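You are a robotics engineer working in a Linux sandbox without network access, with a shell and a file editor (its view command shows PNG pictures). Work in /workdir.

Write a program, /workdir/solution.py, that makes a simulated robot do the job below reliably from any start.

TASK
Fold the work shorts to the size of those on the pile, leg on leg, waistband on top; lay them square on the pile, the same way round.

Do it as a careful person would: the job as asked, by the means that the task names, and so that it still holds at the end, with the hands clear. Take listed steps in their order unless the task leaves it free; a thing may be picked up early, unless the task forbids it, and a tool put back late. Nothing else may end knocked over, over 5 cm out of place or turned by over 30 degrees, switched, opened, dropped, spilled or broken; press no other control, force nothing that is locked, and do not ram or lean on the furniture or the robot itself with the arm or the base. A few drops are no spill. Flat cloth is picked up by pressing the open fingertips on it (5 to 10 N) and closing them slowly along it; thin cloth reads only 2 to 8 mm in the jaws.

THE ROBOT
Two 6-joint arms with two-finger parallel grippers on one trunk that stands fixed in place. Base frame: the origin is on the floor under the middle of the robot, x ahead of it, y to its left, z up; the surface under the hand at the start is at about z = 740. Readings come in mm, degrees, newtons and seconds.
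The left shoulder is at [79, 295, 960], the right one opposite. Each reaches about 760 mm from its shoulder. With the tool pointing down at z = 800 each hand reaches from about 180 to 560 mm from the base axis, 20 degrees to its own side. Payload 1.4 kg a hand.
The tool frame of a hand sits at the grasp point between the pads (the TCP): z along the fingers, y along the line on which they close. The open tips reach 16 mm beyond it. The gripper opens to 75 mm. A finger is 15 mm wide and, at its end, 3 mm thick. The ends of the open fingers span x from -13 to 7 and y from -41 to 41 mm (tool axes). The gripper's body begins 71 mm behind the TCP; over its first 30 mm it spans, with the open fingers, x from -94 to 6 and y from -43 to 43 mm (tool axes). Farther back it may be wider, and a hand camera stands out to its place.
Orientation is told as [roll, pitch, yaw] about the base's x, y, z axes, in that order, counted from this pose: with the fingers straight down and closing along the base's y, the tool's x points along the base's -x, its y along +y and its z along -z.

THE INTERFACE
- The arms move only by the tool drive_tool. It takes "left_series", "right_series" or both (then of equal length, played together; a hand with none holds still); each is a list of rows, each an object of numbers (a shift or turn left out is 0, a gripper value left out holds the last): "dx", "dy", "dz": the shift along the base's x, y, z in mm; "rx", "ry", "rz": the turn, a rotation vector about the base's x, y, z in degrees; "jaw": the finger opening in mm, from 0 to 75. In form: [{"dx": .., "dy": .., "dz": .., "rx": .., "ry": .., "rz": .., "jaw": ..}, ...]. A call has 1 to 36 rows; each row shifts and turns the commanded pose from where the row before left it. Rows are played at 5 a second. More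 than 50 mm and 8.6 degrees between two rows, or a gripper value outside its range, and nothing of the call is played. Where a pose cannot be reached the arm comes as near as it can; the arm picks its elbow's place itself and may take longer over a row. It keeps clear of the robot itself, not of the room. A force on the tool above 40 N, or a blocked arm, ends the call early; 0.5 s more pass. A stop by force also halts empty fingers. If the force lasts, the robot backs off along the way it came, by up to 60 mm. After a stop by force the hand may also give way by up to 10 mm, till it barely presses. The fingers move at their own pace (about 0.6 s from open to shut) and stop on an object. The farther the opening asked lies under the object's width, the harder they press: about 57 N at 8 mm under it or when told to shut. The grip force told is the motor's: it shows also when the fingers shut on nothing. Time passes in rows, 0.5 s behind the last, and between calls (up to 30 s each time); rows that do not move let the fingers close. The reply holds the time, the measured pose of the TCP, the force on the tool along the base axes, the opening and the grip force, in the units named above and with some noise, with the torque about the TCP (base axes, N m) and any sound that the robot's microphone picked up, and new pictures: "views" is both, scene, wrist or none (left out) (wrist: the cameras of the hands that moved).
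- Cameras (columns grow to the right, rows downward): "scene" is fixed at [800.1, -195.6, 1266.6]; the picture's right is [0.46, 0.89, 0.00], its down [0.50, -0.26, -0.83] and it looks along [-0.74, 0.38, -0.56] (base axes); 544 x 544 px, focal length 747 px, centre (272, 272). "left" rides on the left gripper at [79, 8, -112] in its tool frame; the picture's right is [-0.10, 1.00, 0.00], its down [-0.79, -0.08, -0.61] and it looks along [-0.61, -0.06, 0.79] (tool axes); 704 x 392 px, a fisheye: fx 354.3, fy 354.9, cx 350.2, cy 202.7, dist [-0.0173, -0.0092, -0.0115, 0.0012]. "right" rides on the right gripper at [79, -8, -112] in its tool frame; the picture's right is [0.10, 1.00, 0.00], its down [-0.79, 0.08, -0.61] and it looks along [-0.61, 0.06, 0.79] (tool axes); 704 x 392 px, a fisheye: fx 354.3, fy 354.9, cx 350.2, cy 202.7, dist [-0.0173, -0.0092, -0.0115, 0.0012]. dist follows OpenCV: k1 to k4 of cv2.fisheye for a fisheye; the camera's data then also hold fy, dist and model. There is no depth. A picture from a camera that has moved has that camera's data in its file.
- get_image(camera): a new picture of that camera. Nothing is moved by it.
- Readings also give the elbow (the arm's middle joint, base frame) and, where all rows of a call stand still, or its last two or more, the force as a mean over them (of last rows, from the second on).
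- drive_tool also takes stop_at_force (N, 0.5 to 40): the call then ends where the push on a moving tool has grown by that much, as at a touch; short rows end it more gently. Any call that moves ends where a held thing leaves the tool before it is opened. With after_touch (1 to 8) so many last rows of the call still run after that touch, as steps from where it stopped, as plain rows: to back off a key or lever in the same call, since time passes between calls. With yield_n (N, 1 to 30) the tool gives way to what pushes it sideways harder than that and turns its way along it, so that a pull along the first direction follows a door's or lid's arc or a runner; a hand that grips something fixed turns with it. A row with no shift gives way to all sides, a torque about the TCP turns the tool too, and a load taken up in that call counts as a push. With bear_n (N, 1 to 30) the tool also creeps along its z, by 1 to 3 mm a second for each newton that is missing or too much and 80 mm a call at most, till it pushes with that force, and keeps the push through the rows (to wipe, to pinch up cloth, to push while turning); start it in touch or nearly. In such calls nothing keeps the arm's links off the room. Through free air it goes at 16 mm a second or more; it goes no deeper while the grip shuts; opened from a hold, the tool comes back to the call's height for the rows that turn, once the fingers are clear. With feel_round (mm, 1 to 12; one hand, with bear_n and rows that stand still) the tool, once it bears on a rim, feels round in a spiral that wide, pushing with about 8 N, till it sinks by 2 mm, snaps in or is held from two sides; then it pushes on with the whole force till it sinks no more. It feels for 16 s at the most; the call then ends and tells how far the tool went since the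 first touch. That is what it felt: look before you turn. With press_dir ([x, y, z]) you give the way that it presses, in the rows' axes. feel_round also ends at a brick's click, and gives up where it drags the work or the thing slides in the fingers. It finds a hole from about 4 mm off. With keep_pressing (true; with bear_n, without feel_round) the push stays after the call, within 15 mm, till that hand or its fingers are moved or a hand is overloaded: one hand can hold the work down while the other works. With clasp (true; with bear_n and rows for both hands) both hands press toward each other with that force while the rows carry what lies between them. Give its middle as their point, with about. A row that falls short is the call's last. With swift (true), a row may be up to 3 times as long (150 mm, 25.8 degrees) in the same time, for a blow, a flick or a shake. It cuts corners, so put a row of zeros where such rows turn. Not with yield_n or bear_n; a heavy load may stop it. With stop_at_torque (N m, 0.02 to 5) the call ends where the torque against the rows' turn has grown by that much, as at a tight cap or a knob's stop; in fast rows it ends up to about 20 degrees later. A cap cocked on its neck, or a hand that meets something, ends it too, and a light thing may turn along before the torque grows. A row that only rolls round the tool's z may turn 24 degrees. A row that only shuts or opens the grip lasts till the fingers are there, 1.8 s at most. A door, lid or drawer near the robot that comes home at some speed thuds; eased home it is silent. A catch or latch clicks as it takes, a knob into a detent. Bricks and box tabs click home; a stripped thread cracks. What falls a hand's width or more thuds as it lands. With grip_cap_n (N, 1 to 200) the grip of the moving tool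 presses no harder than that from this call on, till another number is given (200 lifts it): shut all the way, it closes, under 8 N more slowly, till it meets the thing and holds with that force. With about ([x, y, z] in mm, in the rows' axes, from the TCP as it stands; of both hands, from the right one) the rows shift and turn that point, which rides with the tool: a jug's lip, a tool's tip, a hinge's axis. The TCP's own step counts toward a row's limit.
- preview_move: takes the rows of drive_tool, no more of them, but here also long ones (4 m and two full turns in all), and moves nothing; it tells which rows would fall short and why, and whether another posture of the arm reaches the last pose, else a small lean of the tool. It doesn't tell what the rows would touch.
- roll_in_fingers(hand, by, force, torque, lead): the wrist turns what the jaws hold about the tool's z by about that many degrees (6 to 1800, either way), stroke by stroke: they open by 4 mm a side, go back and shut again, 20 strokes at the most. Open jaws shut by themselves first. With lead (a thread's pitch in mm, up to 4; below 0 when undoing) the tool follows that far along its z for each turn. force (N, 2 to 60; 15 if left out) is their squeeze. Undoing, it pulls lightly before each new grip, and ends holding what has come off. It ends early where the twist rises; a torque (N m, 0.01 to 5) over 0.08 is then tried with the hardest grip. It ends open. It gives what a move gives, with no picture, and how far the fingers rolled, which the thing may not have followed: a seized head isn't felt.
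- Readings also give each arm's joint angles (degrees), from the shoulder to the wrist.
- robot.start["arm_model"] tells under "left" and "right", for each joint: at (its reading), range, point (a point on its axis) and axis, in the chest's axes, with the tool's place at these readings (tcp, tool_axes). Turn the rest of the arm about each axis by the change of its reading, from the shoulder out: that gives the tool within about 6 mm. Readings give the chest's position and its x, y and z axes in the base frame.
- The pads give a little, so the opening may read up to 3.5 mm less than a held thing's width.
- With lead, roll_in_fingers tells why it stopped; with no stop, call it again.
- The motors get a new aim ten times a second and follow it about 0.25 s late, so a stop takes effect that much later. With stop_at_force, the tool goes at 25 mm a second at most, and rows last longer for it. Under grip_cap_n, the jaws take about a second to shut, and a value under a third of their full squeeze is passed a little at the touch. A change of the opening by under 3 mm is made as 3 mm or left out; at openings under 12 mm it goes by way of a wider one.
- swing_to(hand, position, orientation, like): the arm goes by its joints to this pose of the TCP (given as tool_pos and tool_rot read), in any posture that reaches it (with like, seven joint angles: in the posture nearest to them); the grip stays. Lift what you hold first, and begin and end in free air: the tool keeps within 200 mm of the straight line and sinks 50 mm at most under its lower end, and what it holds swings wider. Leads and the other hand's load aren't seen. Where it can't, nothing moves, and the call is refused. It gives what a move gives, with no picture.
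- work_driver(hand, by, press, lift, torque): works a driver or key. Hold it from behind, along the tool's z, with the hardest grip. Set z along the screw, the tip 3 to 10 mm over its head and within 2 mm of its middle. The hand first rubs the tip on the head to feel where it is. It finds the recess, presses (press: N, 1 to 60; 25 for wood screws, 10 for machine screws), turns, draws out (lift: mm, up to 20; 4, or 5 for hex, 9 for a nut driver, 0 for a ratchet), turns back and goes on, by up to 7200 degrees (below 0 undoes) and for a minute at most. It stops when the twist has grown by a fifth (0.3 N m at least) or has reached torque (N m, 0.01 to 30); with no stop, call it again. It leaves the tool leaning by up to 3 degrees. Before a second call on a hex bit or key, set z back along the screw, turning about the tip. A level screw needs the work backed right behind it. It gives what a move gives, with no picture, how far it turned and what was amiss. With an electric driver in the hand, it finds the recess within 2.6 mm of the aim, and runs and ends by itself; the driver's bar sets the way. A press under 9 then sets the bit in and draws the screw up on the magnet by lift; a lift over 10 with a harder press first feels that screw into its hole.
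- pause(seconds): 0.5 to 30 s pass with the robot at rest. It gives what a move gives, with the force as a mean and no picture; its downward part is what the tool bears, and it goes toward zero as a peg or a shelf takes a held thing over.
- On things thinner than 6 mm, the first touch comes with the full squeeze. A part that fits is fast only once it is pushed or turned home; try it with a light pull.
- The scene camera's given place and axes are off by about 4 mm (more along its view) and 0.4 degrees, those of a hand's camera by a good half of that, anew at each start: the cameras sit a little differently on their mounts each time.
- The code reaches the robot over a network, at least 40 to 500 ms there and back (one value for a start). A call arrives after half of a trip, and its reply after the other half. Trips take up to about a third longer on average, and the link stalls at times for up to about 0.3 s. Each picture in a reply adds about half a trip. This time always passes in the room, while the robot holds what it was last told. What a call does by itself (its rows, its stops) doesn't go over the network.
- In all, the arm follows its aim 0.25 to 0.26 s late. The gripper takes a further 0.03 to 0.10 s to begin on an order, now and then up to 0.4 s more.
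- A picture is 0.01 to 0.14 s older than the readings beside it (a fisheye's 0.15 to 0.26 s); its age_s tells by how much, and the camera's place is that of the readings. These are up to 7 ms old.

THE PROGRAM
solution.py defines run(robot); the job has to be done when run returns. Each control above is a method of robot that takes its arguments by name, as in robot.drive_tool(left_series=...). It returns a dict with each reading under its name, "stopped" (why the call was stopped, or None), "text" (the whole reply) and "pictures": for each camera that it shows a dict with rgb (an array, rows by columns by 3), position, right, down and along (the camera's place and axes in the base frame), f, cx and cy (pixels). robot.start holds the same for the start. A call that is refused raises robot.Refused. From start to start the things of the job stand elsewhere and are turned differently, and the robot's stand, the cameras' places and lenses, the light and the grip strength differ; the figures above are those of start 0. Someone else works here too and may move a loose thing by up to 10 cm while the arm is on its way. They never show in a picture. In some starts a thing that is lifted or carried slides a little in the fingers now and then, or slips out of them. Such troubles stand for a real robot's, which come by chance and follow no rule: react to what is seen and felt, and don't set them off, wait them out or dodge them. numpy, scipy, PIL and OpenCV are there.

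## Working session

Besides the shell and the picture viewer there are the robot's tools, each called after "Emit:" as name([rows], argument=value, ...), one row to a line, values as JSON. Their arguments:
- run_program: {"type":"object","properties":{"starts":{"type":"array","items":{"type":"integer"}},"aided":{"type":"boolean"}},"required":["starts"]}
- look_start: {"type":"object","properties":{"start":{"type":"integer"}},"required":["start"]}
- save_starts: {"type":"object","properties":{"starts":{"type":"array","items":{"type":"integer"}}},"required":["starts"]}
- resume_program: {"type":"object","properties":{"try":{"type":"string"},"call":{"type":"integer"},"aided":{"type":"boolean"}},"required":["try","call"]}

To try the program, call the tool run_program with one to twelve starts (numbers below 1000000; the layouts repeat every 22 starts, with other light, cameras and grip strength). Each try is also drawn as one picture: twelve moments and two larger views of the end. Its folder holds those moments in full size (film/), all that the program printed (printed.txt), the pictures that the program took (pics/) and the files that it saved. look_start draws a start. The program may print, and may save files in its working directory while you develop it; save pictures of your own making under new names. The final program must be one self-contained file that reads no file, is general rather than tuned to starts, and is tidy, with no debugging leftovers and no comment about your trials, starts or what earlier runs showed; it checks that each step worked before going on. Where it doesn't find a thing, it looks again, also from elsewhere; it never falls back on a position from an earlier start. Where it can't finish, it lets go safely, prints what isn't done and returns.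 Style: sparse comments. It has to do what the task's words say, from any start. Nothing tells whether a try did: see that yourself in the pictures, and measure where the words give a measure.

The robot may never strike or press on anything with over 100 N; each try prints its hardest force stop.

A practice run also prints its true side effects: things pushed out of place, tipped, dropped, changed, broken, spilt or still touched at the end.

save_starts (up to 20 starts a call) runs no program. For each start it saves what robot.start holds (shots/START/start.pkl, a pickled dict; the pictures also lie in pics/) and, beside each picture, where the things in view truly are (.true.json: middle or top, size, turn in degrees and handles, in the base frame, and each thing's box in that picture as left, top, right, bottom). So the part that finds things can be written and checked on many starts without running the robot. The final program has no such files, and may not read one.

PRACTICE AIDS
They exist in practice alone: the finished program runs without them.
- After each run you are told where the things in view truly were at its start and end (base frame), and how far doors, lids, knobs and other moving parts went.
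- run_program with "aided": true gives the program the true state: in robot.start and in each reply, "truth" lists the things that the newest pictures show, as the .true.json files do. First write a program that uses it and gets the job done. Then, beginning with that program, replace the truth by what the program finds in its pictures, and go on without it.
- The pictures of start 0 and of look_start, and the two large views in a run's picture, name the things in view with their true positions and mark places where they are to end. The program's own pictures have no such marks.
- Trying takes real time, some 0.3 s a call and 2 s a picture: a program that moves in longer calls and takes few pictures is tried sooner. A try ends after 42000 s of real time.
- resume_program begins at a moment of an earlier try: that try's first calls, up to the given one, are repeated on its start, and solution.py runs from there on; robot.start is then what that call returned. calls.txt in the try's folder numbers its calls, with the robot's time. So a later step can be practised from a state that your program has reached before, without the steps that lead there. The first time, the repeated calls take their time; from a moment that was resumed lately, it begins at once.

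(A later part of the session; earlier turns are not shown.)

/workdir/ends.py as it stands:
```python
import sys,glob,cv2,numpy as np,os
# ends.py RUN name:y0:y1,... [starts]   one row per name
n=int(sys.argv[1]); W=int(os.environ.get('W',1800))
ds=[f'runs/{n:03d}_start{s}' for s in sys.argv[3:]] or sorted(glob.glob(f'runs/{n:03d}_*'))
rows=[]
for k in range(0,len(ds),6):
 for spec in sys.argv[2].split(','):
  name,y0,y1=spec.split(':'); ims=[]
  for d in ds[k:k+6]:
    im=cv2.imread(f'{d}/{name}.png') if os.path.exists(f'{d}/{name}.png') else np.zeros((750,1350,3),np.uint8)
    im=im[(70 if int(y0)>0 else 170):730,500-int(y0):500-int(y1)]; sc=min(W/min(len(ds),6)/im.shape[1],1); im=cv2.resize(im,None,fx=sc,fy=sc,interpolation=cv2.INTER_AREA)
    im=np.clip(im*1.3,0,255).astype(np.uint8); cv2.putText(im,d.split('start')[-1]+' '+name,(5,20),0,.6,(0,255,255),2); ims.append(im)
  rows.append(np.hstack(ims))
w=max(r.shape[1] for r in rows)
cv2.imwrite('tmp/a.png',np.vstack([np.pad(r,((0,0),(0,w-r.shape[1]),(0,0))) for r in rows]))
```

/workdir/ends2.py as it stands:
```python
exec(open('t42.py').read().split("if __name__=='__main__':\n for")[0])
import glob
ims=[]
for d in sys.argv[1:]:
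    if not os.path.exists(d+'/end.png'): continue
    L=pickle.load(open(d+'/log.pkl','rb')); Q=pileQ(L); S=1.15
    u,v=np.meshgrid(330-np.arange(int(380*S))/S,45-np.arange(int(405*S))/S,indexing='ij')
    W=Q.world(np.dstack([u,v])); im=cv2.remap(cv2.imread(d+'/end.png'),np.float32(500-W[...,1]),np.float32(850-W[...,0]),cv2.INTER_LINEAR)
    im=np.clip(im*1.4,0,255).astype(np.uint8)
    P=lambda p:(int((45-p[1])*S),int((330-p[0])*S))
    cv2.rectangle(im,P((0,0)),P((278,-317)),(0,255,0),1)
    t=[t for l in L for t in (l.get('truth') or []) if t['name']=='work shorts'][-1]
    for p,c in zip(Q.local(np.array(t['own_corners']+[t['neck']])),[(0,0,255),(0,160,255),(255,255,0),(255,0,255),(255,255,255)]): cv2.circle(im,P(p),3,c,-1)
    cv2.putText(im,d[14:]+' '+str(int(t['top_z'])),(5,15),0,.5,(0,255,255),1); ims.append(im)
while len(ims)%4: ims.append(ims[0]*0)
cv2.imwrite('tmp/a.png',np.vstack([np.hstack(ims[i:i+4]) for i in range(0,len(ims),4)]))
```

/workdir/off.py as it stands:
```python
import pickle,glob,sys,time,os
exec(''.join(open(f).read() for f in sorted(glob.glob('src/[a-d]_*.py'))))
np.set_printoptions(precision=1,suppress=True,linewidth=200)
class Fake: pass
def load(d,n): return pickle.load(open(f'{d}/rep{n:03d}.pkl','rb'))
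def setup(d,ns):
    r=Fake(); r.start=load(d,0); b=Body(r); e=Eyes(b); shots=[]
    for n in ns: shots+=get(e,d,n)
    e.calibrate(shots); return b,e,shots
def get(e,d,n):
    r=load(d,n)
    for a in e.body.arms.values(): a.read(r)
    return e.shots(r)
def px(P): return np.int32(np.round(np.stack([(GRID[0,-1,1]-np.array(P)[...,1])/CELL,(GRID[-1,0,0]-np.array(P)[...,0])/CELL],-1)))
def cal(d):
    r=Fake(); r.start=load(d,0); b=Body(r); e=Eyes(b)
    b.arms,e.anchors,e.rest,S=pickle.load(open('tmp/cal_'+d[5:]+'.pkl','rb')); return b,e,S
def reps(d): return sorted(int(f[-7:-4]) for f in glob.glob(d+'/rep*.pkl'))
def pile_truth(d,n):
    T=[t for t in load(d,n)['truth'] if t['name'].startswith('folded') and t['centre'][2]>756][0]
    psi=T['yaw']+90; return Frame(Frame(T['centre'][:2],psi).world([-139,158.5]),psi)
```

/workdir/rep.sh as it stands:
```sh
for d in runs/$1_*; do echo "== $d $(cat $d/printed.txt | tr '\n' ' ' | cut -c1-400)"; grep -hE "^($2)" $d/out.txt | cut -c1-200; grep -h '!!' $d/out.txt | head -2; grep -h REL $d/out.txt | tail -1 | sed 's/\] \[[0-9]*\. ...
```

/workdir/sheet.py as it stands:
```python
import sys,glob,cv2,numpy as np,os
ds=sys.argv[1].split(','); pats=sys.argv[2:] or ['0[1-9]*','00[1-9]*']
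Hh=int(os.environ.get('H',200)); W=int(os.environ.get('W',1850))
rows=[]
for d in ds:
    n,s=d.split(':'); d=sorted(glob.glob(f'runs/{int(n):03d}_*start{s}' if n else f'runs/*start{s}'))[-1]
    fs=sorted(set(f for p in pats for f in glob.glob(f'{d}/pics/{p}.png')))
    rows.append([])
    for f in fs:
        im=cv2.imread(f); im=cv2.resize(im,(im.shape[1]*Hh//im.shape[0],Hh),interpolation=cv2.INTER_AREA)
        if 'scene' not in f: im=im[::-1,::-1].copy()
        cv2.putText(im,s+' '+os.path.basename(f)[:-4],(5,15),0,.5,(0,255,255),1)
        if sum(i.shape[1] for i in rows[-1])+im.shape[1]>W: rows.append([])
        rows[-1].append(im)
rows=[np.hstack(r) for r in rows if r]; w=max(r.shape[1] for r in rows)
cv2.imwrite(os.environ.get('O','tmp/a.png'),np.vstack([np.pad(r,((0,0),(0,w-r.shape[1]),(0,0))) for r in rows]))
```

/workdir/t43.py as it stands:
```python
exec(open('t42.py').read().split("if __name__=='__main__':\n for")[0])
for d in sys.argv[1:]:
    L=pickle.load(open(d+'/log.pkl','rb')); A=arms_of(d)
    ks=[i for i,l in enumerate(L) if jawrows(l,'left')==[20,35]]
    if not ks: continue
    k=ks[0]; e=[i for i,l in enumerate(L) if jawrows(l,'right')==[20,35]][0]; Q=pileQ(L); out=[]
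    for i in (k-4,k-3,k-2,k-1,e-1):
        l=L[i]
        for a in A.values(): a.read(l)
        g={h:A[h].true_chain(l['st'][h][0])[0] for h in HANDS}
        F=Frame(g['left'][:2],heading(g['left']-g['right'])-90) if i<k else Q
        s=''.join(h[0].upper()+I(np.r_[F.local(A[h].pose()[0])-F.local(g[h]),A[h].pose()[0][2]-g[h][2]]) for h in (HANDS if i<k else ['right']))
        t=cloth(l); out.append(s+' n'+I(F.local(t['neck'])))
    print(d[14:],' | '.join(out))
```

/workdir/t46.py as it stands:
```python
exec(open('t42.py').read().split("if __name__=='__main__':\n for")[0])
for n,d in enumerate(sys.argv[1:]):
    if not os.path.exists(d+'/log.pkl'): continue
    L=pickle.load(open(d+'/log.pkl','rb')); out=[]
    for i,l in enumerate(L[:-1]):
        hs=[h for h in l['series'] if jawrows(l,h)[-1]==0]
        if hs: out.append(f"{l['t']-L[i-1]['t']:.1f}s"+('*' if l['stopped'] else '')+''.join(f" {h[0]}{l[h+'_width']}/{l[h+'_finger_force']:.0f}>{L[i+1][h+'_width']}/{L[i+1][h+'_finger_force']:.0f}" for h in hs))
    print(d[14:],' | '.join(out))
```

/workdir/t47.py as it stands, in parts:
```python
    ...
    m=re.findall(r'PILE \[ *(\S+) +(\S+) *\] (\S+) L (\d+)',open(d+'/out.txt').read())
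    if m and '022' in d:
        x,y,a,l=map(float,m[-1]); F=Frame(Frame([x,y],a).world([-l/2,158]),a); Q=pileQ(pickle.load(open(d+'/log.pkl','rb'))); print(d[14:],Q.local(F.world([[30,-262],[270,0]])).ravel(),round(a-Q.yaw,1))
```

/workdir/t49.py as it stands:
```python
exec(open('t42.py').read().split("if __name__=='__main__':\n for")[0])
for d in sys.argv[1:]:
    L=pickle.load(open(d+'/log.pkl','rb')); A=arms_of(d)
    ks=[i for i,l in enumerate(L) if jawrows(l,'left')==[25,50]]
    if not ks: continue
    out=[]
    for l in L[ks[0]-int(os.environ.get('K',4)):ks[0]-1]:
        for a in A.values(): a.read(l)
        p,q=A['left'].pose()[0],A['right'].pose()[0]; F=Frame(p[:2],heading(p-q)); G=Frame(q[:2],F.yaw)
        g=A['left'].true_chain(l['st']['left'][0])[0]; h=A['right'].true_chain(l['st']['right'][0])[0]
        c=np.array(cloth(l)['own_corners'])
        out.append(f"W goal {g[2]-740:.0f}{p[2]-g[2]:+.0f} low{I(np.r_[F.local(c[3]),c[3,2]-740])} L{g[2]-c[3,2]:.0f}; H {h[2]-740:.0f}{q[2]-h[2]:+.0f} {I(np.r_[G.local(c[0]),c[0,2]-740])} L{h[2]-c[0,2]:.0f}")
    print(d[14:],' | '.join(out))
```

```bash
cd /workdir; sh rep.sh 029 'HALF|OUT|Not|Once' | cut -c1-200; python3 t46.py runs/029_*; python3 t49.py runs/029_*; python3 ends2.py runs/029_*
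```

```text
== runs/029_start198 
HALF [165.2 134.7] 22.7 1.0 [  3.6 479.5] ([[8, -311], [8, -301], [482, -183], [477, -180], [463, -3]], 769.0)
OUT [ 6.4 -1.1 -0.5  0.3] [ 295. -278.] 14.0 [39. 46.] [19. 23.] [  30.  -256.6]
REL [[200, -317], [188, -306], [269, -196], [271, -203], [270, -21]] 806.0 C [[-5, -269], [200, -317], [274, -17], [18, -16]
== runs/029_start199 
HALF [162.4 129.6] 22.0 0.98 [  1.  482.3] ([[0, -301], [8, -317], [483, -182], [467, -185], [473, -4]], 767.0)
OUT [2.4 1.2 2.6 5.1] [ 440. -338.] 30.0 [105. 147.] [73. 44.] [  30.  -257.1]
REL [[211, -316], [189, -324], [275, -195], [267, -190], [276, -12]] 802.0 C [[23, -3], [-2, -274], [211, -316], [276, -12]
== runs/029_start200 
HALF [161.2 157.2] 19.8 1.0 [  2.1 480.1] ([[-5, -306], [13, -321], [483, -176], [468, -184], [465, -3]], 765.0)
OUT [ 6.   1.7  0.4 -1.7] [ 274. -344.] 10.0 [48. 57.] [24. 29.] [  30.  -257.7]
REL [[236, -283], [200, -313], [276, -182], [265, -192], [260, -7]] 797.0 C [[5, -11], [8, -289], [242, -278], [259, 0]
== runs/029_start202 
HALF [170.4 143.6] 21.7 1.0 [  2.1 473.3] ([[47, -310], [10, -318], [479, -185], [457, -184], [463, -12]], 772.0)
Once more: the right hand missed some of the cloth.
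HALF [165.1 139.6] 21.7 0.84 [  5.8 463.1] ([[62, -312], [25, -323], [462, -188], [448, -186], [456, -12]], 770.0)
OUT [ 14.1  -6.2  19.  -16.9] [ 328. -382.] 18.0 [39. 46.] [20. 23.] [  33.3 -251.4]
REL [[222, -271], [183, -287], [262, -169], [246, -162], [251, 11]] 802.0 C [[4, 5], [-5, -273], [222, -271], [253, 14]
== runs/029_start203 
HALF [169.2 138.6] 21.5 1.0 [  1.  482.4] ([[3, -311], [11, -321], [484, -184], [467, -187], [471, -7]], 769.0)
OUT [ 6.6 -1.4  0.7  1.7] [ 271. -393.] 8.0 [39. 46.] [20. 23.] [  30.  -255.7]
REL [[208, -308], [183, -321], [274, -183], [263, -182], [262, -2]] 805.0 C [[11, -16], [1, -284], [208, -308], [263, -1]
== runs/029_start205 
HALF [167. 146.] 19.8 0.98 [  1.8 479.6] ([[-1, -300], [17, -316], [485, -175], [472, -177], [466, 5]], 763.0)
OUT [6.2 2.  1.1 8.3] [ 395. -367.] 42.0 [39. 46.] [19. 23.] [  30.  -257.2]
REL [[220, -308], [186, -318], [279, -179], [273, -173], [264, 1]] 806.0 C [[13, -296], [220, -308], [264, 1], [15, -13]
== runs/029_start206 
HALF [163.6 143.6] 20.2 1.0 [  2.9 479.7] ([[-3, -303], [12, -314], [483, -180], [473, -180], [470, 1]], 768.0)
OUT [ 4.4  1.2 16.  -8.9] [ 306. -351.] 16.0 [39. 45.] [20. 23.] [  30.  -251.8]
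REL [[201, -298], [177, -312], [276, -171], [271, -167], [262, 15]] 808.0 C [[20, 0], [6, -281], [201, -298], [262, 15]
== runs/029_start208 
HALF [163.6 145.6] 20.8 1.0 [  1.2 479.8] ([[4, -317], [6, -312], [482, -183], [468, -184], [469, -6]], 764.0)
OUT [ -0.2   5.7   7.  -13. ] [ 417. -372.] 54.0 [48. 57.] [24. 29.] [  30.  -256.5]
REL [[217, -296], [196, -294], [279, -177], [275, -184], [270, 1]] 802.0 C [[3, -267], [224, -292], [271, 6], [22, 0]
== runs/029_start209 
HALF [166.4 125. ] 22.9 0.98 [  2.5 481.6] ([[-9, -275], [16, -317], [472, -173], [471, -179], [477, -9]], 783.0)
OUT [ 2.5 12.6  1.5  5.3] [ 413. -350.] 26.0 [ 90. 120.] [63. 36.] [  30.  -255.2]
REL [[214, -290], [175, -313], [269, -198], [277, -199], [291, -32]] 814.0 C [[34, -1], [2, -285], [214, -290], [292, -22]
== runs/029_start211 
HALF [163.2 141.9] 21.4 1.0 [  3.7 480.7] ([[3, -309], [8, -317], [483, -188], [473, -180], [468, 4]], 769.0)
OUT [ 4.9  4.3  1.4 -4.7] [ 362. -373.] 28.0 [39. 46.] [19. 23.] [  30. -259.]
REL [[212, -300], [193, -312], [273, -195], [274, -183], [276, -6]] 807.0 C [[17, -11], [1, -283], [212, -300], [276, -6]
== runs/029_start213 
HALF [162.  138.7] 21.1 0.99 [  2.7 480.2] ([[2, -301], [7, -302], [483, -181], [473, -176], [468, 2]], 773.0)
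OUT [  7.3  -2.6   0.9 -15.2] [ 277. -370.] 26.0 [39. 46.] [20. 23.] [  30.  -254.9]
REL [[219, -294], [191, -303], [266, -196], [262, -191], [275, -16]] 808.0 C [[-5, -270], [219, -294], [275, -16], [24, -6]
== runs/029_start215 
HALF [170.1 130.1] 23.3 1.0 [  3.6 483.6] ([[-3, -299], [10, -317], [485, -189], [475, -185], [472, 0]], 767.0)
OUT [10.1 -3.8  1.2 -5.7] [ 362. -347.] 30.0 [39. 45.] [20. 23.] [  30. -254.]
REL [[213, -296], [183, -317], [265, -205], [270, -189], [268, -11]] 800.0 C [[-9, -276], [213, -296], [268, -11], [19, -3]
198 3.8s r4.0/56>4.0/57 | 7.8s r3.8/24>3.8/23 | 2.6s l7.7/57>6.7/46 | 4.0s l7.7/44>7.4/41 r8.3/34>7.2/27
199 2.6s l4.5/37>4.5/36 | 7.8s r4.9/56>4.5/56 | 2.6s r5.2/55>4.9/56 | 3.8s l7.3/43>7.0/42 | 8.0s l7.7/52>7.3/50 r8.0/38>7.7/37
200 3.7s r4.4/50>4.2/50 | 7.2s r4.4/13>4.2/12 | 2.4s l5.3/50>5.2/50 | 3.2s l8.8/45>7.5/38 r6.8/34>6.6/33
202 3.0s r3.2/53>3.1/53 | 3.8s r3.7/53>3.7/53 | 2.5s l5.9/53>5.6/53 | 3.6s l7.0/46>6.9/46 r5.1/34>5.0/33 | 2.7s l7.3/42>7.2/40 r5.4/36>5.2/35
203 4.2s r7.8/37>7.5/36 | 2.9s r3.8/46>3.8/46 | 4.3s l7.2/38>7.0/37 | 4.2s l8.5/36>8.5/35 r8.5/43>8.0/40
205 4.2s r3.9/60>3.9/60 | 3.7s r3.6/61>3.5/60 | 3.2s l8.2/59>8.2/58 | 3.3s* l29.6/0>29.6/0 r30.0/0>30.0/0 | 1.7s l6.4/36>6.4/36 r8.8/58>8.2/55
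206 2.4s r6.5/54>6.5/54 | 3.0s r3.6/54>3.6/54 | 3.5s l7.1/44>7.1/43 | 3.8s l8.7/42>8.3/40 r8.2/46>8.0/45
208 3.2s r4.8/40>4.5/37 | 2.7s r3.6/61>3.6/60 | 3.3s l7.2/41>6.9/40 | 7.8s l8.7/60>8.4/60 r6.9/24>6.9/23
209 2.1s* l18.9/0>16.3/2 | 1.4s l2.2/43>2.2/42 | 3.8s r3.2/56>3.2/56 | 3.4s l7.0/36>6.7/36 | 7.2s l7.7/43>7.4/41 r7.0/28>7.0/27
211 3.5s r7.7/37>7.7/37 | 4.1s r3.6/55>3.6/55 | 3.3s l5.9/34>4.9/55 | 3.5s l8.5/34>8.1/32 r6.4/34>6.2/34
213 3.4s r7.7/33>7.6/32 | 7.7s r4.1/18>4.1/17 | 3.8s l4.9/54>4.9/55 | 2.3s* l30.2/1>30.2/1 r28.0/2>28.3/2 | 1.9s l7.8/51>7.6/50 r10.1/52>9.9/50
215 2.9s l4.0/56>4.0/56 | 3.9s r4.0/56>4.0/56 | 7.7s r6.4/26>6.4/25 | 4.3s l6.0/31>5.2/55 | 3.6s l8.0/42>7.2/39 r6.8/32>6.8/31
198 W goal 222+7 low[4,26,51] L171; H 293-2 [-80,-33,47] L246 | W goal 182-6 low[-12,20,1] L181; H 252+0 [-96,-63,44] L208 | W goal 147-9 low[11,-85,2] L145; H 168+1 [-93,-121,2] L166
199 W goal 221+11 low[-11,28,53] L168; H 292-3 [-49,-3,27] L265 | W goal 181+7 low[-19,29,10] L171; H 251-1 [-73,-10,1] L250 | W goal 146-7 low[-9,-85,2] L144; H 167+1 [-104,-121,1] L166
200 W goal 222+9 low[-15,14,51] L171; H 291-3 [-51,31,48] L243 | W goal 182+22 low[-13,8,20] L162; H 250-0 [-66,20,10] L240 | W goal 147-4 low[-5,-85,4] L143; H 166-1 [-99,-103,2] L164
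202 W goal 221+10 low[-12,26,54] L167; H 294-3 [-20,-15,39] L255 | W goal 181-1 low[-21,37,6] L175; H 253-1 [-26,-10,1] L252 | W goal 146-2 low[-12,-44,1] L145; H 169+1 [-47,-133,1] L168
203 W goal 221+5 low[-16,18,46] L175; H 294-3 [-29,2,26] L268 | W goal 181-3 low[-28,5,1] L180; H 253-0 [-59,-34,1] L252 | W goal 146-6 low[-4,-80,2] L144; H 169-1 [-91,-127,1] L168
205 W goal 221+12 low[-6,30,51] L170; H 291-4 [-59,63,39] L252 | W goal 181+6 low[-10,39,11] L170; H 250-0 [-49,72,3] L247 | W goal 146-5 low[4,-79,3] L143; H 166-0 [-98,-108,2] L164
206 W goal 219+11 low[-6,20,53] L166; H 291-1 [-59,13,33] L258 | W goal 179+8 low[-11,24,12] L167; H 250-1 [-76,5,1] L249 | W goal 144-7 low[3,-78,3] L141; H 166+0 [-103,-112,2] L164
208 W goal 221+8 low[-10,14,48] L173; H 291-5 [-45,-8,24] L267 | W goal 181+12 low[-13,19,12] L169; H 250-3 [-67,-30,1] L249 | W goal 146-6 low[-3,-83,2] L144; H 166-1 [-100,-118,2] L164
209 W goal 220+2 low[-7,-13,51] L169; H 293-1 [-118,13,83] L210 | W goal 180-8 low[-13,-30,6] L174; H 252-1 [-118,24,45] L207 | W goal 145-7 low[7,-81,9] L136; H 168-1 [-105,-110,4] L164
211 W goal 221+7 low[-11,20,50] L171; H 293-4 [-39,-34,28] L265 | W goal 181-2 low[-18,9,3] L178; H 252-1 [-58,-42,1] L251 | W goal 146-3 low[4,-72,1] L145; H 168-1 [-90,-120,2] L166
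213 W goal 221+5 low[-5,19,51] L170; H 294-3 [-83,-40,46] L248 | W goal 181-1 low[-15,16,5] L176; H 253-0 [-82,-31,7] L246 | W goal 146-5 low[2,-79,1] L145; H 169-0 [-99,-110,2] L167
215 W goal 222+4 low[-5,-17,41] L181; H 293-3 [-58,70,41] L252 | W goal 182+8 low[-9,-25,8] L174; H 252-1 [-73,45,3] L249 | W goal 147-6 low[9,-79,1] L146; H 168-1 [-91,-125,2] L166
```

View /workdir/tmp/a.png

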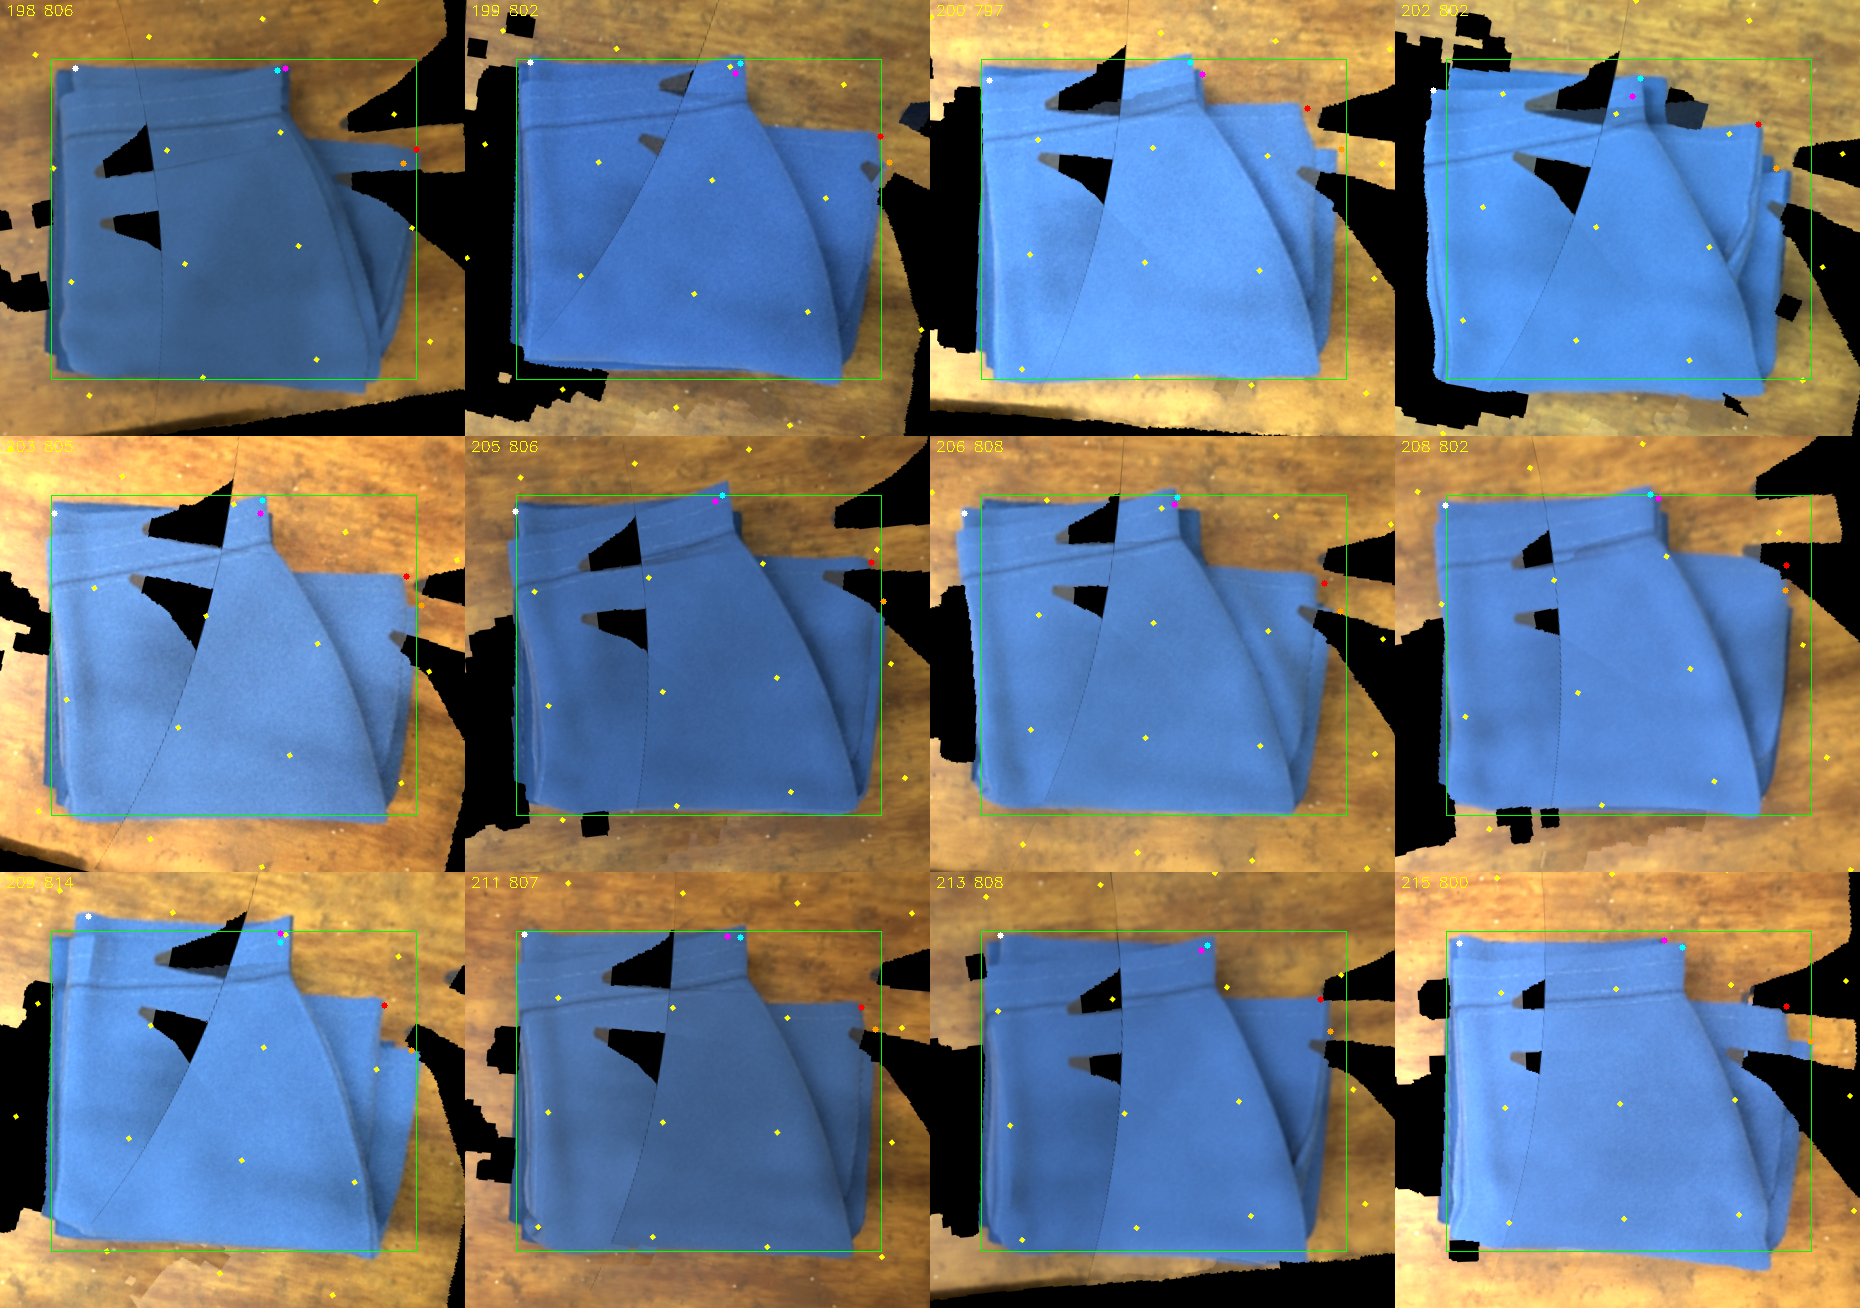

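```bash
cd /workdir && python3 t42.py runs/029_* | cut -c1-330; python3 t47.py runs/029_*; python3 t43.py runs/029_* | cut -c1-200; sed -i "s/if m and '022' in d/if m/" t47.py;  python3 t47.py runs/029_* runs/028_* | tail -24; python3 t40.py runs/029_*; python3 ends.py 29 half:380:-220
```

```text
029 198 0 grip s210 n[245,33]w[266,-145]h[-200,-284] | L[79,5,803]R[125,-197,802] 13d n[234,10]w[231,-163]h[147,-270] | L[83,7,797]R[69,-198,799] -4d n[220,28]w[234,-148]h[167,-264] | R[27,-249] n[270,-21]w[270,-200]h[194,-312]
029 199 1 grip s205 n[256,33]w[262,-148]h[-206,-280] | L[162,105,801]R[255,-76,806] 27d n[210,47]w[226,-133]h[161,-273] | L[154,99,799]R[142,-95,799] -4d n[205,68]w[224,-113]h[166,-250] | R[30,-249] n[276,-12]w[271,-193]h[200,-320]
029 200 2 grip s209 n[250,29]w[264,-147]h[-206,-290] | L[96,18,800]R[122,-187,801] 7d n[234,12]w[231,-162]h[170,-264] | L[91,16,798]R[82,-184,798] -3d n[222,32]w[230,-144]h[182,-254] | R[31,-247] n[260,-7]w[270,-187]h[218,-298]
029 202 4 grip s198 n[246,31]w[250,-144]h[-157,-287] | L[87,3,803]R[141,-190,804] 16d n[224,27]w[214,-142]h[153,-255] | L[84,1,801]R[75,-191,801] -3d n[208,55]w[222,-112]h[173,-229] | R[31,-242] n[251,11]w[254,-165]h[202,-279]
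029 203 5 grip s205 n[253,34]w[264,-145]h[-200,-291] | L[89,-1,806]R[104,-202,802] 4d n[210,53]w[227,-117]h[165,-253] | L[76,-1,803]R[72,-199,799] -1d n[217,54]w[237,-119]h[172,-256] | R[30,-258] n[262,-2]w[268,-183]h[195,-315]
029 205 7 grip s211 n[227,44]w[246,-138]h[-171,-291] | L[87,6,804]R[227,-149,797] 42d n[231,31]w[239,-144]h[151,-281] | L[89,5,802]R[77,-196,795] -4d n[220,50]w[232,-126]h[167,-260] | R[36,-253] n[264,1]w[276,-176]h[203,-313]
029 206 8 grip s205 n[248,42]w[267,-140]h[-202,-288] | L[93,9,799]R[137,-190,801] 13d n[226,39]w[233,-141]h[139,-272] | L[90,7,798]R[74,-192,799] -5d n[213,55]w[230,-122]h[156,-262] | R[32,-241] n[262,15]w[274,-169]h[189,-305]
029 208 10 grip s207 n[255,29]w[264,-149]h[-202,-288] | L[106,25,799]R[256,-105,804] 49d n[229,37]w[242,-144]h[167,-266] | L[99,19,799]R[83,-180,798] -5d n[223,46]w[232,-132]h[174,-247] | R[30,-245] n[270,1]w[277,-181]h[206,-295]
029 209 11 grip s208 n[259,28]w[259,-140]h[-205,-273] | L[153,82,803]R[229,-105,797] 22d n[231,30]w[235,-136]h[155,-258] | L[143,81,795]R[128,-118,799] -4d n[228,41]w[232,-127]h[165,-240] | R[32,-246] n[291,-32]w[273,-199]h[195,-301]
029 211 13 grip s213 n[247,40]w[264,-148]h[-203,-290] | L[84,4,800]R[182,-183,797] 27d n[238,29]w[241,-155]h[166,-273] | L[82,2,801]R[72,-201,796] -3d n[233,44]w[238,-139]h[175,-259] | R[27,-249] n[276,-6]w[274,-189]h[202,-306]
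029 213 15 grip s210 n[229,32]w[242,-150]h[-186,-277] | L[91,10,801]R[172,-186,802] 22d n[239,18]w[228,-159]h[160,-263] | L[85,3,803]R[68,-199,798] -5d n[226,38]w[229,-139]h[180,-246] | R[26,-249] n[275,-16]w[264,-194]h[205,-299]
029 215 17 grip s204 n[251,39]w[265,-148]h[-207,-284] | L[95,7,797]R[185,-175,802] 26d n[228,37]w[238,-151]h[156,-263] | L[91,2,802]R[69,-195,799] -6d n[217,58]w[229,-129]h[177,-243] | R[25,-246] n[268,-11]w[267,-197]h[198,-306]
[1133.7  134.2 -129.9] [ 1.4  0.5 -1.4 -0.7  0.9 -1.3 -0.7 -1.4 -0.2  1.1  0.8  1.1] 1.0272392730457491
[221.1  58.9  -6.    1.7] [ 2.9  0.4  0.8 -3.   0.6 -1.6 -2.5 -2.2  4.  -0.2  1.   1.1 -0.4 -3. ] 2.0604083352814624
198 12 [2,0] head 43.2 -20.6
199 29 [6,12] head 44.2 -22.4
200 9 [2,1] head 46.3 -15.2
202 17 [4,6] head 49.0 -11.4
203 7 [7,1] head 47.9 -18.4
205 42 [0,-2] head 48.0 -19.6
206 14 [1,1] head 48.0 -22.1
208 52 [2,1] head 45.6 -15.8
209 25 [7,7] head 39.7 -18.0
211 26 [2,7] head 44.2 -18.0
213 24 [0,0] head 43.1 -15.5
215 28 [-4,3] head 44.0 -19.1
198 L[-5,-3,-5]R[-1,2,1] n[53,-5] | L[-2,-4,1]R[0,4,-5] n[161,16] | L[2,0,3]R[3,1,2] n[235,11] | L[5,3,-3]R[3,6,0] n[225,29] | R[2,0,1] n[270,-21]
199 L[0,1,-3]R[3,6,2] n[107,-12] | L[-4,-2,0]R[3,1,4] n[136,38] | L[9,2,-1]R[4,2,4] n[220,43] | L[-1,0,-3]R[4,10,-3] n[203,72] | R[6,12,-7] n[276,-11]
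200 L[0,0,0]R[-3,3,-2] n[87,-6] | L[3,-4,4]R[-1,3,-3] n[161,22] | L[9,0,-1]R[3,2,0] n[243,6] | L[4,1,-3]R[3,8,-2] n[226,32] | R[2,1,0] n[260,-7]
202 L[-2,2,-5]R[1,9,1] n[80,-3] | L[-2,0,6]R[2,1,2] n[142,32] | L[6,3,0]R[2,0,2] n[230,25] | L[2,2,-1]R[5,6,-1] n[209,60] | R[4,6,-2] n[251,12]
203 L[-5,-1,2]R[-1,-2,0] n[87,10] | L[0,-4,6]R[1,2,-3] n[149,49] | L[14,-3,7]R[5,-1,3] n[226,40] | L[1,-2,3]R[5,3,-1] n[217,57] | R[7,1,-1] n[263,0]
205 L[-3,2,-1]R[-3,3,-5] n[89,1] | L[-1,0,11]R[0,0,4] n[148,27] | L[1,1,3]R[1,3,-4] n[232,32] | L[2,1,1]R[2,10,-5] n[222,51] | R[0,-2,-2] n[264,1]
206 L[-4,-2,-2]R[-2,1,3] n[76,23] | L[0,-4,12]R[0,0,1] n[152,42] | L[9,1,1]R[2,1,3] n[236,33] | L[5,2,-1]R[2,6,0] n[219,53] | R[1,1,1] n[262,15]
208 L[0,1,-5]R[3,5,-2] n[85,-13] | L[0,1,10]R[0,5,1] n[153,16] | L[14,-1,-2]R[3,7,2] n[244,24] | L[1,4,-3]R[4,10,-3] n[223,53] | R[2,1,1] n[270,1]
209 L[0,0,-6]R[1,6,0] n[68,-7] | L[-6,0,-3]R[6,1,5] n[165,13] | L[13,-2,4]R[5,3,-2] n[245,18] | L[3,3,-4]R[4,10,0] n[230,46] | R[7,7,0] n[292,-30]
211 L[-5,-1,-2]R[1,4,0] n[100,8] | L[-1,-2,18]R[2,3,6] n[150,36] | L[-1,1,2]R[3,2,-1] n[236,35] | L[-4,-2,3]R[4,7,-2] n[228,51] | R[2,7,-3] n[277,-6]
213 L[-6,0,-4]R[-6,1,-1] n[72,-5] | L[-3,0,7]R[-1,0,-5] n[152,27] | L[9,3,-2]R[2,0,0] n[249,13] | L[1,-1,0]R[2,6,-4] n[227,38] | R[0,0,-2] n[275,-16]
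215 L[-2,-2,-3]R[0,7,-2] n[128,-37] | L[-2,-3,4]R[6,-1,2] n[163,26] | L[12,0,-4]R[4,1,1] n[241,29] | L[6,2,1]R[2,7,-2] n[224,55] | R[-4,3,-2] n[269,-11]
198 [  24.7 -255.   271.9    0.2] -1.6
199 [  29.9 -254.   275.8    2.5] -1.3
200 [  28.7 -252.4  274.1    4.5] -1.2
202 [  25.8 -253.9  272.1    2.2] -1.4
203 [  26.4 -255.   272.3    1.5] -1.3
205 [  36.  -255.9  275.6    6.5] 0.1
206 [  30.9 -251.5  278.5    3.3] -1.7
208 [  27.5 -251.3  276.1    2.6] -1.9
209 [  29.7 -253.7  276.5    1.9] -1.5
211 [  26.4 -255.9  274.5   -1.5] -1.8
213 [  25.7 -257.3  273.    -2.1] -1.6
215 [  26.  -254.5  273.7    0.2] -1.7
177 [  31.7 -249.8  276.7    7.6] -1.1
179 [  24.7 -251.3  271.9    3.9] -1.6
182 [  35.4 -253.   280.9    3.9] -1.2
185 [  28.1 -254.8  275.7   -0. ] -1.7
186 [  23.3 -257.   270.6   -1.8] -1.6
187 [  29.8 -251.8  275.6    4.7] -1.3
188 [  38.2 -257.6  280.1    2.7] -0.4
191 [  25.5 -256.6  274.1   -2.7] -1.9
194 [  31.4 -251.5  277.3    5. ] -1.3
195 [  28.1 -255.   275.4    0.2] -1.6
196 [  30.9 -255.3  275.8    2.1] -1.1
197 [  29.3 -253.4  276.1    2.3] -1.5
029_start198 before [  1.6 557. ] roll 0.1 after [  1.8 476. ] 3.8 -> hem [ 0.6 -9.8] | waist 5.0 [-4.3  2.7]
029_start199 before [  0.4 578. ] roll 0.1 after [ -1. 494.] 5.2 -> hem [-8.3 14.9] | waist 5.0 [-15.   -2.9]
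029_start200 before [ -2.3 530. ] roll -0.1 after [ -0.6 447. ] 4.4 -> hem [-17.8  15.3] | waist 4.0 [-14.5  -7.3]
029_start202 before [ -1. 556.] roll 0.1 after [-10.2 454. ] 3.7 -> hem [37.4  8.3] | waist 6.0 [-22.5  -0.1]
029_start203 before [ -3.7 565. ] roll 0.1 after [ -3.1 486. ] 3.8 -> hem [-8.2  9.5] | waist 8.0 [-17.2  -3.1]
029_start205 before [  0.8 558. ] roll -0.0 after [  1.5 466. ] 3.6 -> hem [-17.4  16.2] | waist 9.0 [-13.3  -1.4]
029_start206 before [ -0.2 563. ] roll -0.1 after [  3.3 471. ] 3.6 -> hem [-14.1  10.7] | waist 5.0 [-9.8 -0.6]
029_start208 before [ -0.1 560. ] roll 0.3 after [  2.3 469. ] 3.6 -> hem [-1.8 -4.7] | waist 4.0 [-14.3  -1. ]
029_start209 before [-19.2 554. ] roll -0.1 after [-17.4 467. ] 3.2 -> hem [-26.2  40.9] | waist 10.0 [-1.2 -6. ]
029_start211 before [ -1.6 565. ] roll -0.3 after [ -2.6 487. ] 3.6 -> hem [-4.8  7.2] | waist 7.0 [-10.2   7. ]
029_start213 before [  2.2 554. ] roll -0.1 after [  4.3 475. ] 4.1 -> hem [-4.7  1.8] | waist 8.0 [-9.9  4.8]
029_start215 before [ -4.9 570. ] roll 0.7 after [ -6.1 496. ] 6.4 -> hem [-13.9  17. ] | waist 4.0 [-9.4  3.5]
```

View /workdir/tmp/a.png

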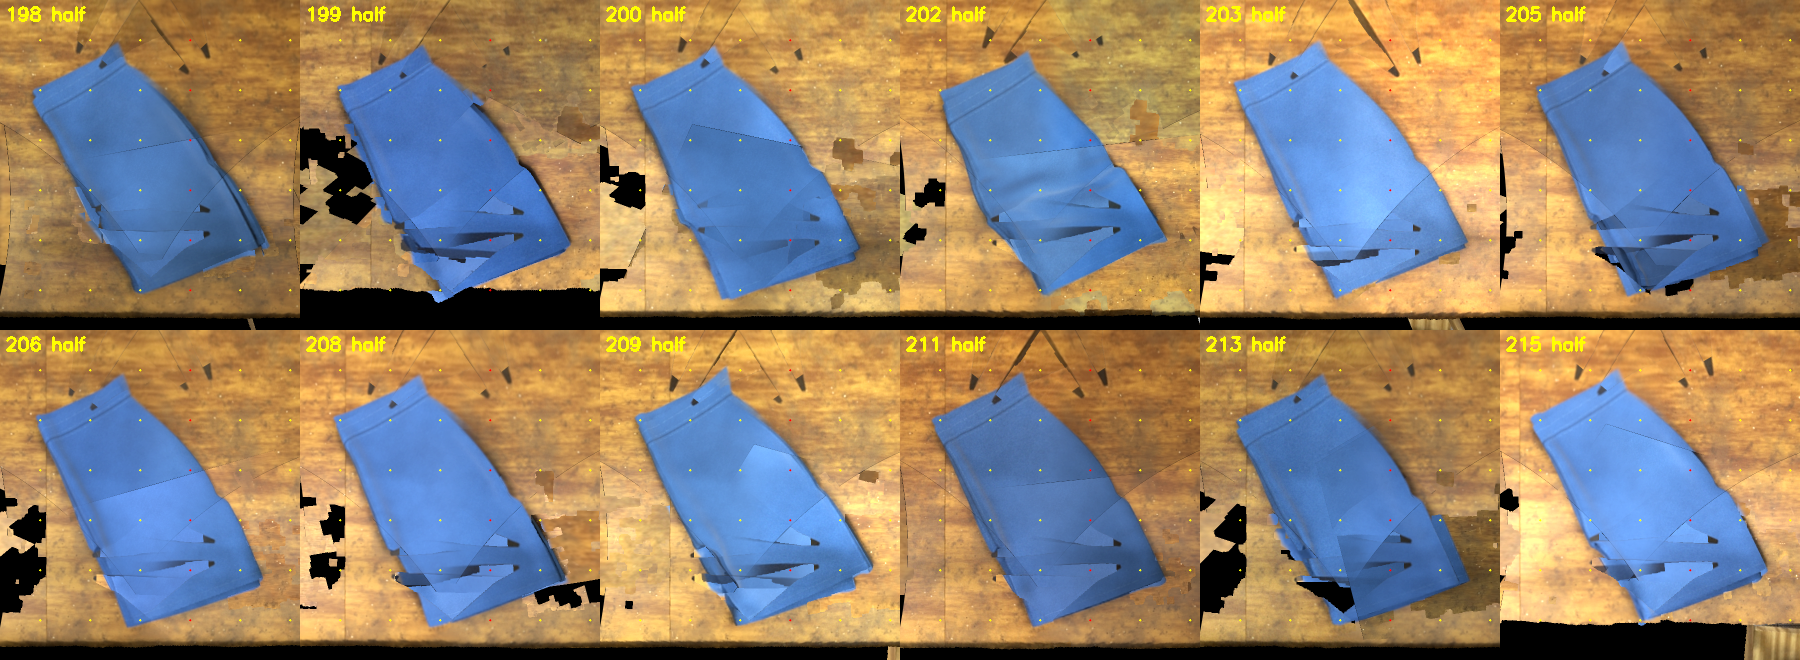

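```bash
cd /workdir && grep -h -E '^(OPEN|GRIP)' runs/029_start{209,199,215}/out.txt | cut -c1-200; for d in runs/02[0-9]_*; do n=$(( ${d##*start} % 22 )); case $n in 1|9|11|17|18) echo $d $n $(grep -h GRIP $d/out.txt | head -1 | cut -c1-70) $(grep -h OPEN $d/out.txt | sed -n 2p | cut -c1-200);; esac; done; H=300 python3 sheet.py 29:209 '02[0-9]*'
```

```text
OPEN [188. -70.] 0.0 len 481 crotch 186.0 gap [ 0.2 54.3] wall -830.0 ([[2, 317], [2, -317], [482, -198], [481, 195], [482, 0]], 758.0)
GRIP {'left': ([403.0, 173.0, 740.0], [0.0, -0.0, 0.0], 2.2)}
OPEN [188.3  19.8] -0.9 len 475 crotch 59.8 gap [ 0.1 13.1] wall -830.0 ([[-4, 257], [2, -297], [461, -185], [461, 183], [479, -14]], 770.0)
GRIP {'right': ([250.0, 22.0, 743.0], [-1.0, -9.0, 0.0], 3.2)}
GRIP {'left': ([637.0, 7.0, 744.0], [-1.0, 42.0, 0.0], 6.7)}
GRIP {'left': ([382.0, 182.0, 745.0], [-67.0, 46.0, 0.0], 7.4), 'right': ([455.0, -13.0, 743.0], [-67.0, -0.0, 0.0], 7.0)}
OPEN [240.7 -71.1] -0.2 len 480 crotch 183.3 gap [ 0.1 52.6] wall -826.0 ([[-2, 318], [0, -316], [480, -195], [478, 198], [479, 3]], 758.0)
GRIP {'left': ([362.0, 193.0, 742.0], [-0.0, -0.0, 0.0], 4.5)}
OPEN [201.  49.] 0.2 len 469 crotch 171.0 gap [ 5.4 68. ] wall -826.0 ([[10, 330], [10, -327], [466, -198], [467, 197], [467, 2]], 757.0)
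GRIP {'right': ([396.0, 54.0, 743.0], [0.0, 3.0, 0.0], 4.5)}
OPEN [195.6  51.2] -0.2 len 470 crotch -1.6 gap [0. 0.] wall -826.0 ([[4, 291], [3, -287], [457, -190], [452, 193], [471, 4]], 780.0)
GRIP {'right': ([258.0, 56.0, 744.0], [-0.0, -6.0, 0.0], 4.9)}
GRIP {'left': ([644.0, 44.0, 747.0], [-0.0, 42.0, 0.0], 7.0)}
GRIP {'left': ([378.0, 177.0, 748.0], [-68.0, 46.0, 0.0], 7.3), 'right': ([449.0, -15.0, 743.0], [-68.0, -0.0, 0.0], 7.7)}
OPEN [236.  32.] -0.0 len 482 crotch 186.0 gap [-0.1 54.3] wall -734.0 ([[4, 315], [4, -319], [484, -200], [483, 193], [484, -2]], 758.0)
GRIP {'left': ([369.0, 292.0, 740.0], [-0.0, -0.0, 0.0], 4.0)}
OPEN [219.7  92.1] 0.5 len 470 crotch 174.3 gap [ 0.9 71. ] wall -734.0 ([[15, 326], [14, -332], [471, -201], [471, 193], [472, -2]], 758.0)
GRIP {'right': ([421.0, 100.0, 747.0], [0.0, 18.0, 0.0], 4.0)}
OPEN [211.1  95.9] -0.2 len 477 crotch 10.9 gap [0. 0.] wall -734.0 ([[11, 284], [7, -287], [470, -195], [464, 192], [482, 0]], 777.0)
GRIP {'right': ([273.0, 103.0, 746.0], [-0.0, -0.0, 0.0], 6.4)}
GRIP {'left': ([665.0, 88.0, 749.0], [-0.0, 45.0, 0.0], 5.2)}
GRIP {'left': ([391.0, 188.0, 746.0], [-67.0, 46.0, 0.0], 7.2), 'right': ([465.0, -2.0, 745.0], [-67.0, -0.0, 0.0], 6.8)}
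runs/020_start111 1 GRIP {'left': ([362.0, 191.0, 740.0], [0.0, -0.0, 0.0], 2.2)} OPEN [196.5 38.8] 0.1 len 476 crotch 175.5 even 0.77 gap [ 0.4 59.3] wall -830.0 ([[3, 299], [16, -319], [474, -193], [474, 196], [478, -2]], 765.0)
runs/020_start119 9 GRIP {'left': ([367.0, 192.0, 741.0], [-0.0, -0.0, 0.0], 6.5)} OPEN [199.9 44.1] -0.0 len 470 crotch 176.1 even 0.98 gap [-4.6 62.9] wall -836.0 ([[14, 327], [15, -325], [474, -199], [478, 195], [477, 0]], 757.0)
runs/020_start127 17 GRIP {'left': ([353.0, 290.0, 740.0], [-0.0, -0.0, 0.0], 2.1)} OPEN [222.9 90.9] -1.0 len 470 crotch 175.2 even 0.8 gap [-1.2 62.6] wall -724.0 ([[-10, 298], [14, -325], [467, -190], [462, 198], [469, 2]], 765.0)
runs/021_start133 1 GRIP {'left': ([357.0, 194.0, 741.0], [-0.0, -0.0, 0.0], 3.8)} OPEN [202. 53.] -0.0 len 468 crotch 172.0 gap [ 0.9 69.8] wall -832.0 ([[6, 329], [6, -327], [463, -199], [466, 195], [465, 0]], 757.0)
runs/021_start141 9 GRIP {'left': ([363.0, 196.0, 741.0], [0.0, -0.0, 0.0], 3.1)} OPEN [200.6 46.1] 0.8 len 470 crotch 175.3 gap [ 8.2 73.6] wall -834.0 ([[17, 321], [14, -326], [474, -198], [472, 197], [474, 1]], 760.0)
runs/021_start149 17 GRIP {'left': ([355.0, 289.0, 740.0], [-0.0, -0.0, 0.0], 3.8)} OPEN [223. 94.1] 0.3 len 466 crotch 175.0 gap [ 3.3 71. ] wall -730.0 ([[0, 331], [4, -325], [460, -197], [463, 197], [462, 2]], 757.0)
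runs/021_start150 18 GRIP {'left': ([406.0, 175.0, 740.0], [0.0, -0.0, 0.0], 2.5)} OPEN [186.6 16.8] 0.2 len 475 crotch 155.4 gap [ 2.1 39.3] wall -836.0 ([[5, 291], [3, -311], [467, -196], [471, 191], [477, -8]], 765.0)
runs/022_start155 1 GRIP {'left': ([363.0, 194.0, 742.0], [-0.0, -0.0, 0.0], 2.7)} OPEN [194.5 44.2] -0.8 len 479 crotch 177.5 gap [ 0.4 58.8] wall -828.0 ([[3, 294], [22, -324], [478, -193], [475, 197], [482, -1]], 766.0)
runs/022_start163 9 GRIP {'left': ([360.0, 195.0, 741.0], [-0.0, -0.0, 0.0], 4.0)} OPEN [202.5 49.8] 0.2 len 469 crotch 171.5 gap [ 2.5 69. ] wall -838.0 ([[6, 329], [8, -327], [465, -198], [465, 197], [465, 2]], 757.0)
runs/022_start165 11 GRIP {'left': ([406.0, 173.0, 742.0], [0.0, -0.0, 0.0], 2.7)} OPEN [188.6 18.1] -0.6 len 475 crotch 47.3 gap [-2.3 6.1] wall -830.0 ([[-3, 255], [2, -296], [460, -185], [460, 181], [480, -16]], 770.0)
runs/023_start1 1
runs/024_start1 1
runs/025_start1 1
runs/026_start1 1
runs/027_start1 1
runs/028_start177 1 GRIP {'left': ([360.0, 196.0, 743.0], [-0.0, -0.0, 0.0], 5.3)} OPEN [202. 47.9] 0.0 len 467 crotch 174.0 gap [ 0.3 71.8] wall -826.0 ([[10, 325], [12, -334], [468, -202], [467, 193], [468, -3]], 760.0)
runs/028_start185 9 GRIP {'left': ([364.0, 194.0, 741.0], [-0.0, -0.0, 0.0], 2.5)} OPEN [196.2 43.9] -0.7 len 479 crotch 175.7 gap [-0.9 57.6] wall -834.0 ([[1, 296], [19, -323], [475, -194], [473, 195], [479, -2]], 764.0)
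runs/028_start187 11 GRIP {'left': ([405.0, 171.0, 740.0], [-0.0, -0.0, 0.0], 4.2)} OPEN [188.3 34. ] -1.7 len 466 crotch 169.9 gap [ 1.6 58.6] wall -828.0 ([[6, 316], [5, -324], [469, -197], [468, 198], [470, 2]], 761.0)
runs/028_start194 18 GRIP {'left': ([398.0, 169.0, 740.0], [-0.0, -0.0, 0.0], 3.8)} OPEN [189.6 23.2] -0.2 len 468 crotch 172.4 gap [ 0.8 54.6] wall -828.0 ([[3, 317], [1, -319], [467, -198], [471, 197], [469, 1]], 756.0)
runs/029_start199 1 GRIP {'left': ([362.0, 193.0, 742.0], [-0.0, -0.0, 0.0], 4.5)} OPEN [201. 49.] 0.2 len 469 crotch 171.0 gap [ 5.4 68. ] wall -826.0 ([[10, 330], [10, -327], [466, -198], [467, 197], [467, 2]], 757.0)
runs/029_start209 11 GRIP {'left': ([403.0, 173.0, 740.0], [0.0, -0.0, 0.0], 2.2)} OPEN [188.3 19.8] -0.9 len 475 crotch 59.8 gap [ 0.1 13.1] wall -830.0 ([[-4, 257], [2, -297], [461, -185], [461, 183], [479, -14]], 770.0)
runs/029_start215 17 GRIP {'left': ([369.0, 292.0, 740.0], [-0.0, -0.0, 0.0], 4.0)} OPEN [219.7 92.1] 0.5 len 470 crotch 174.3 gap [ 0.9 71. ] wall -734.0 ([[15, 326], [14, -332], [471, -201], [471, 193], [472, -2]], 758.0)
```

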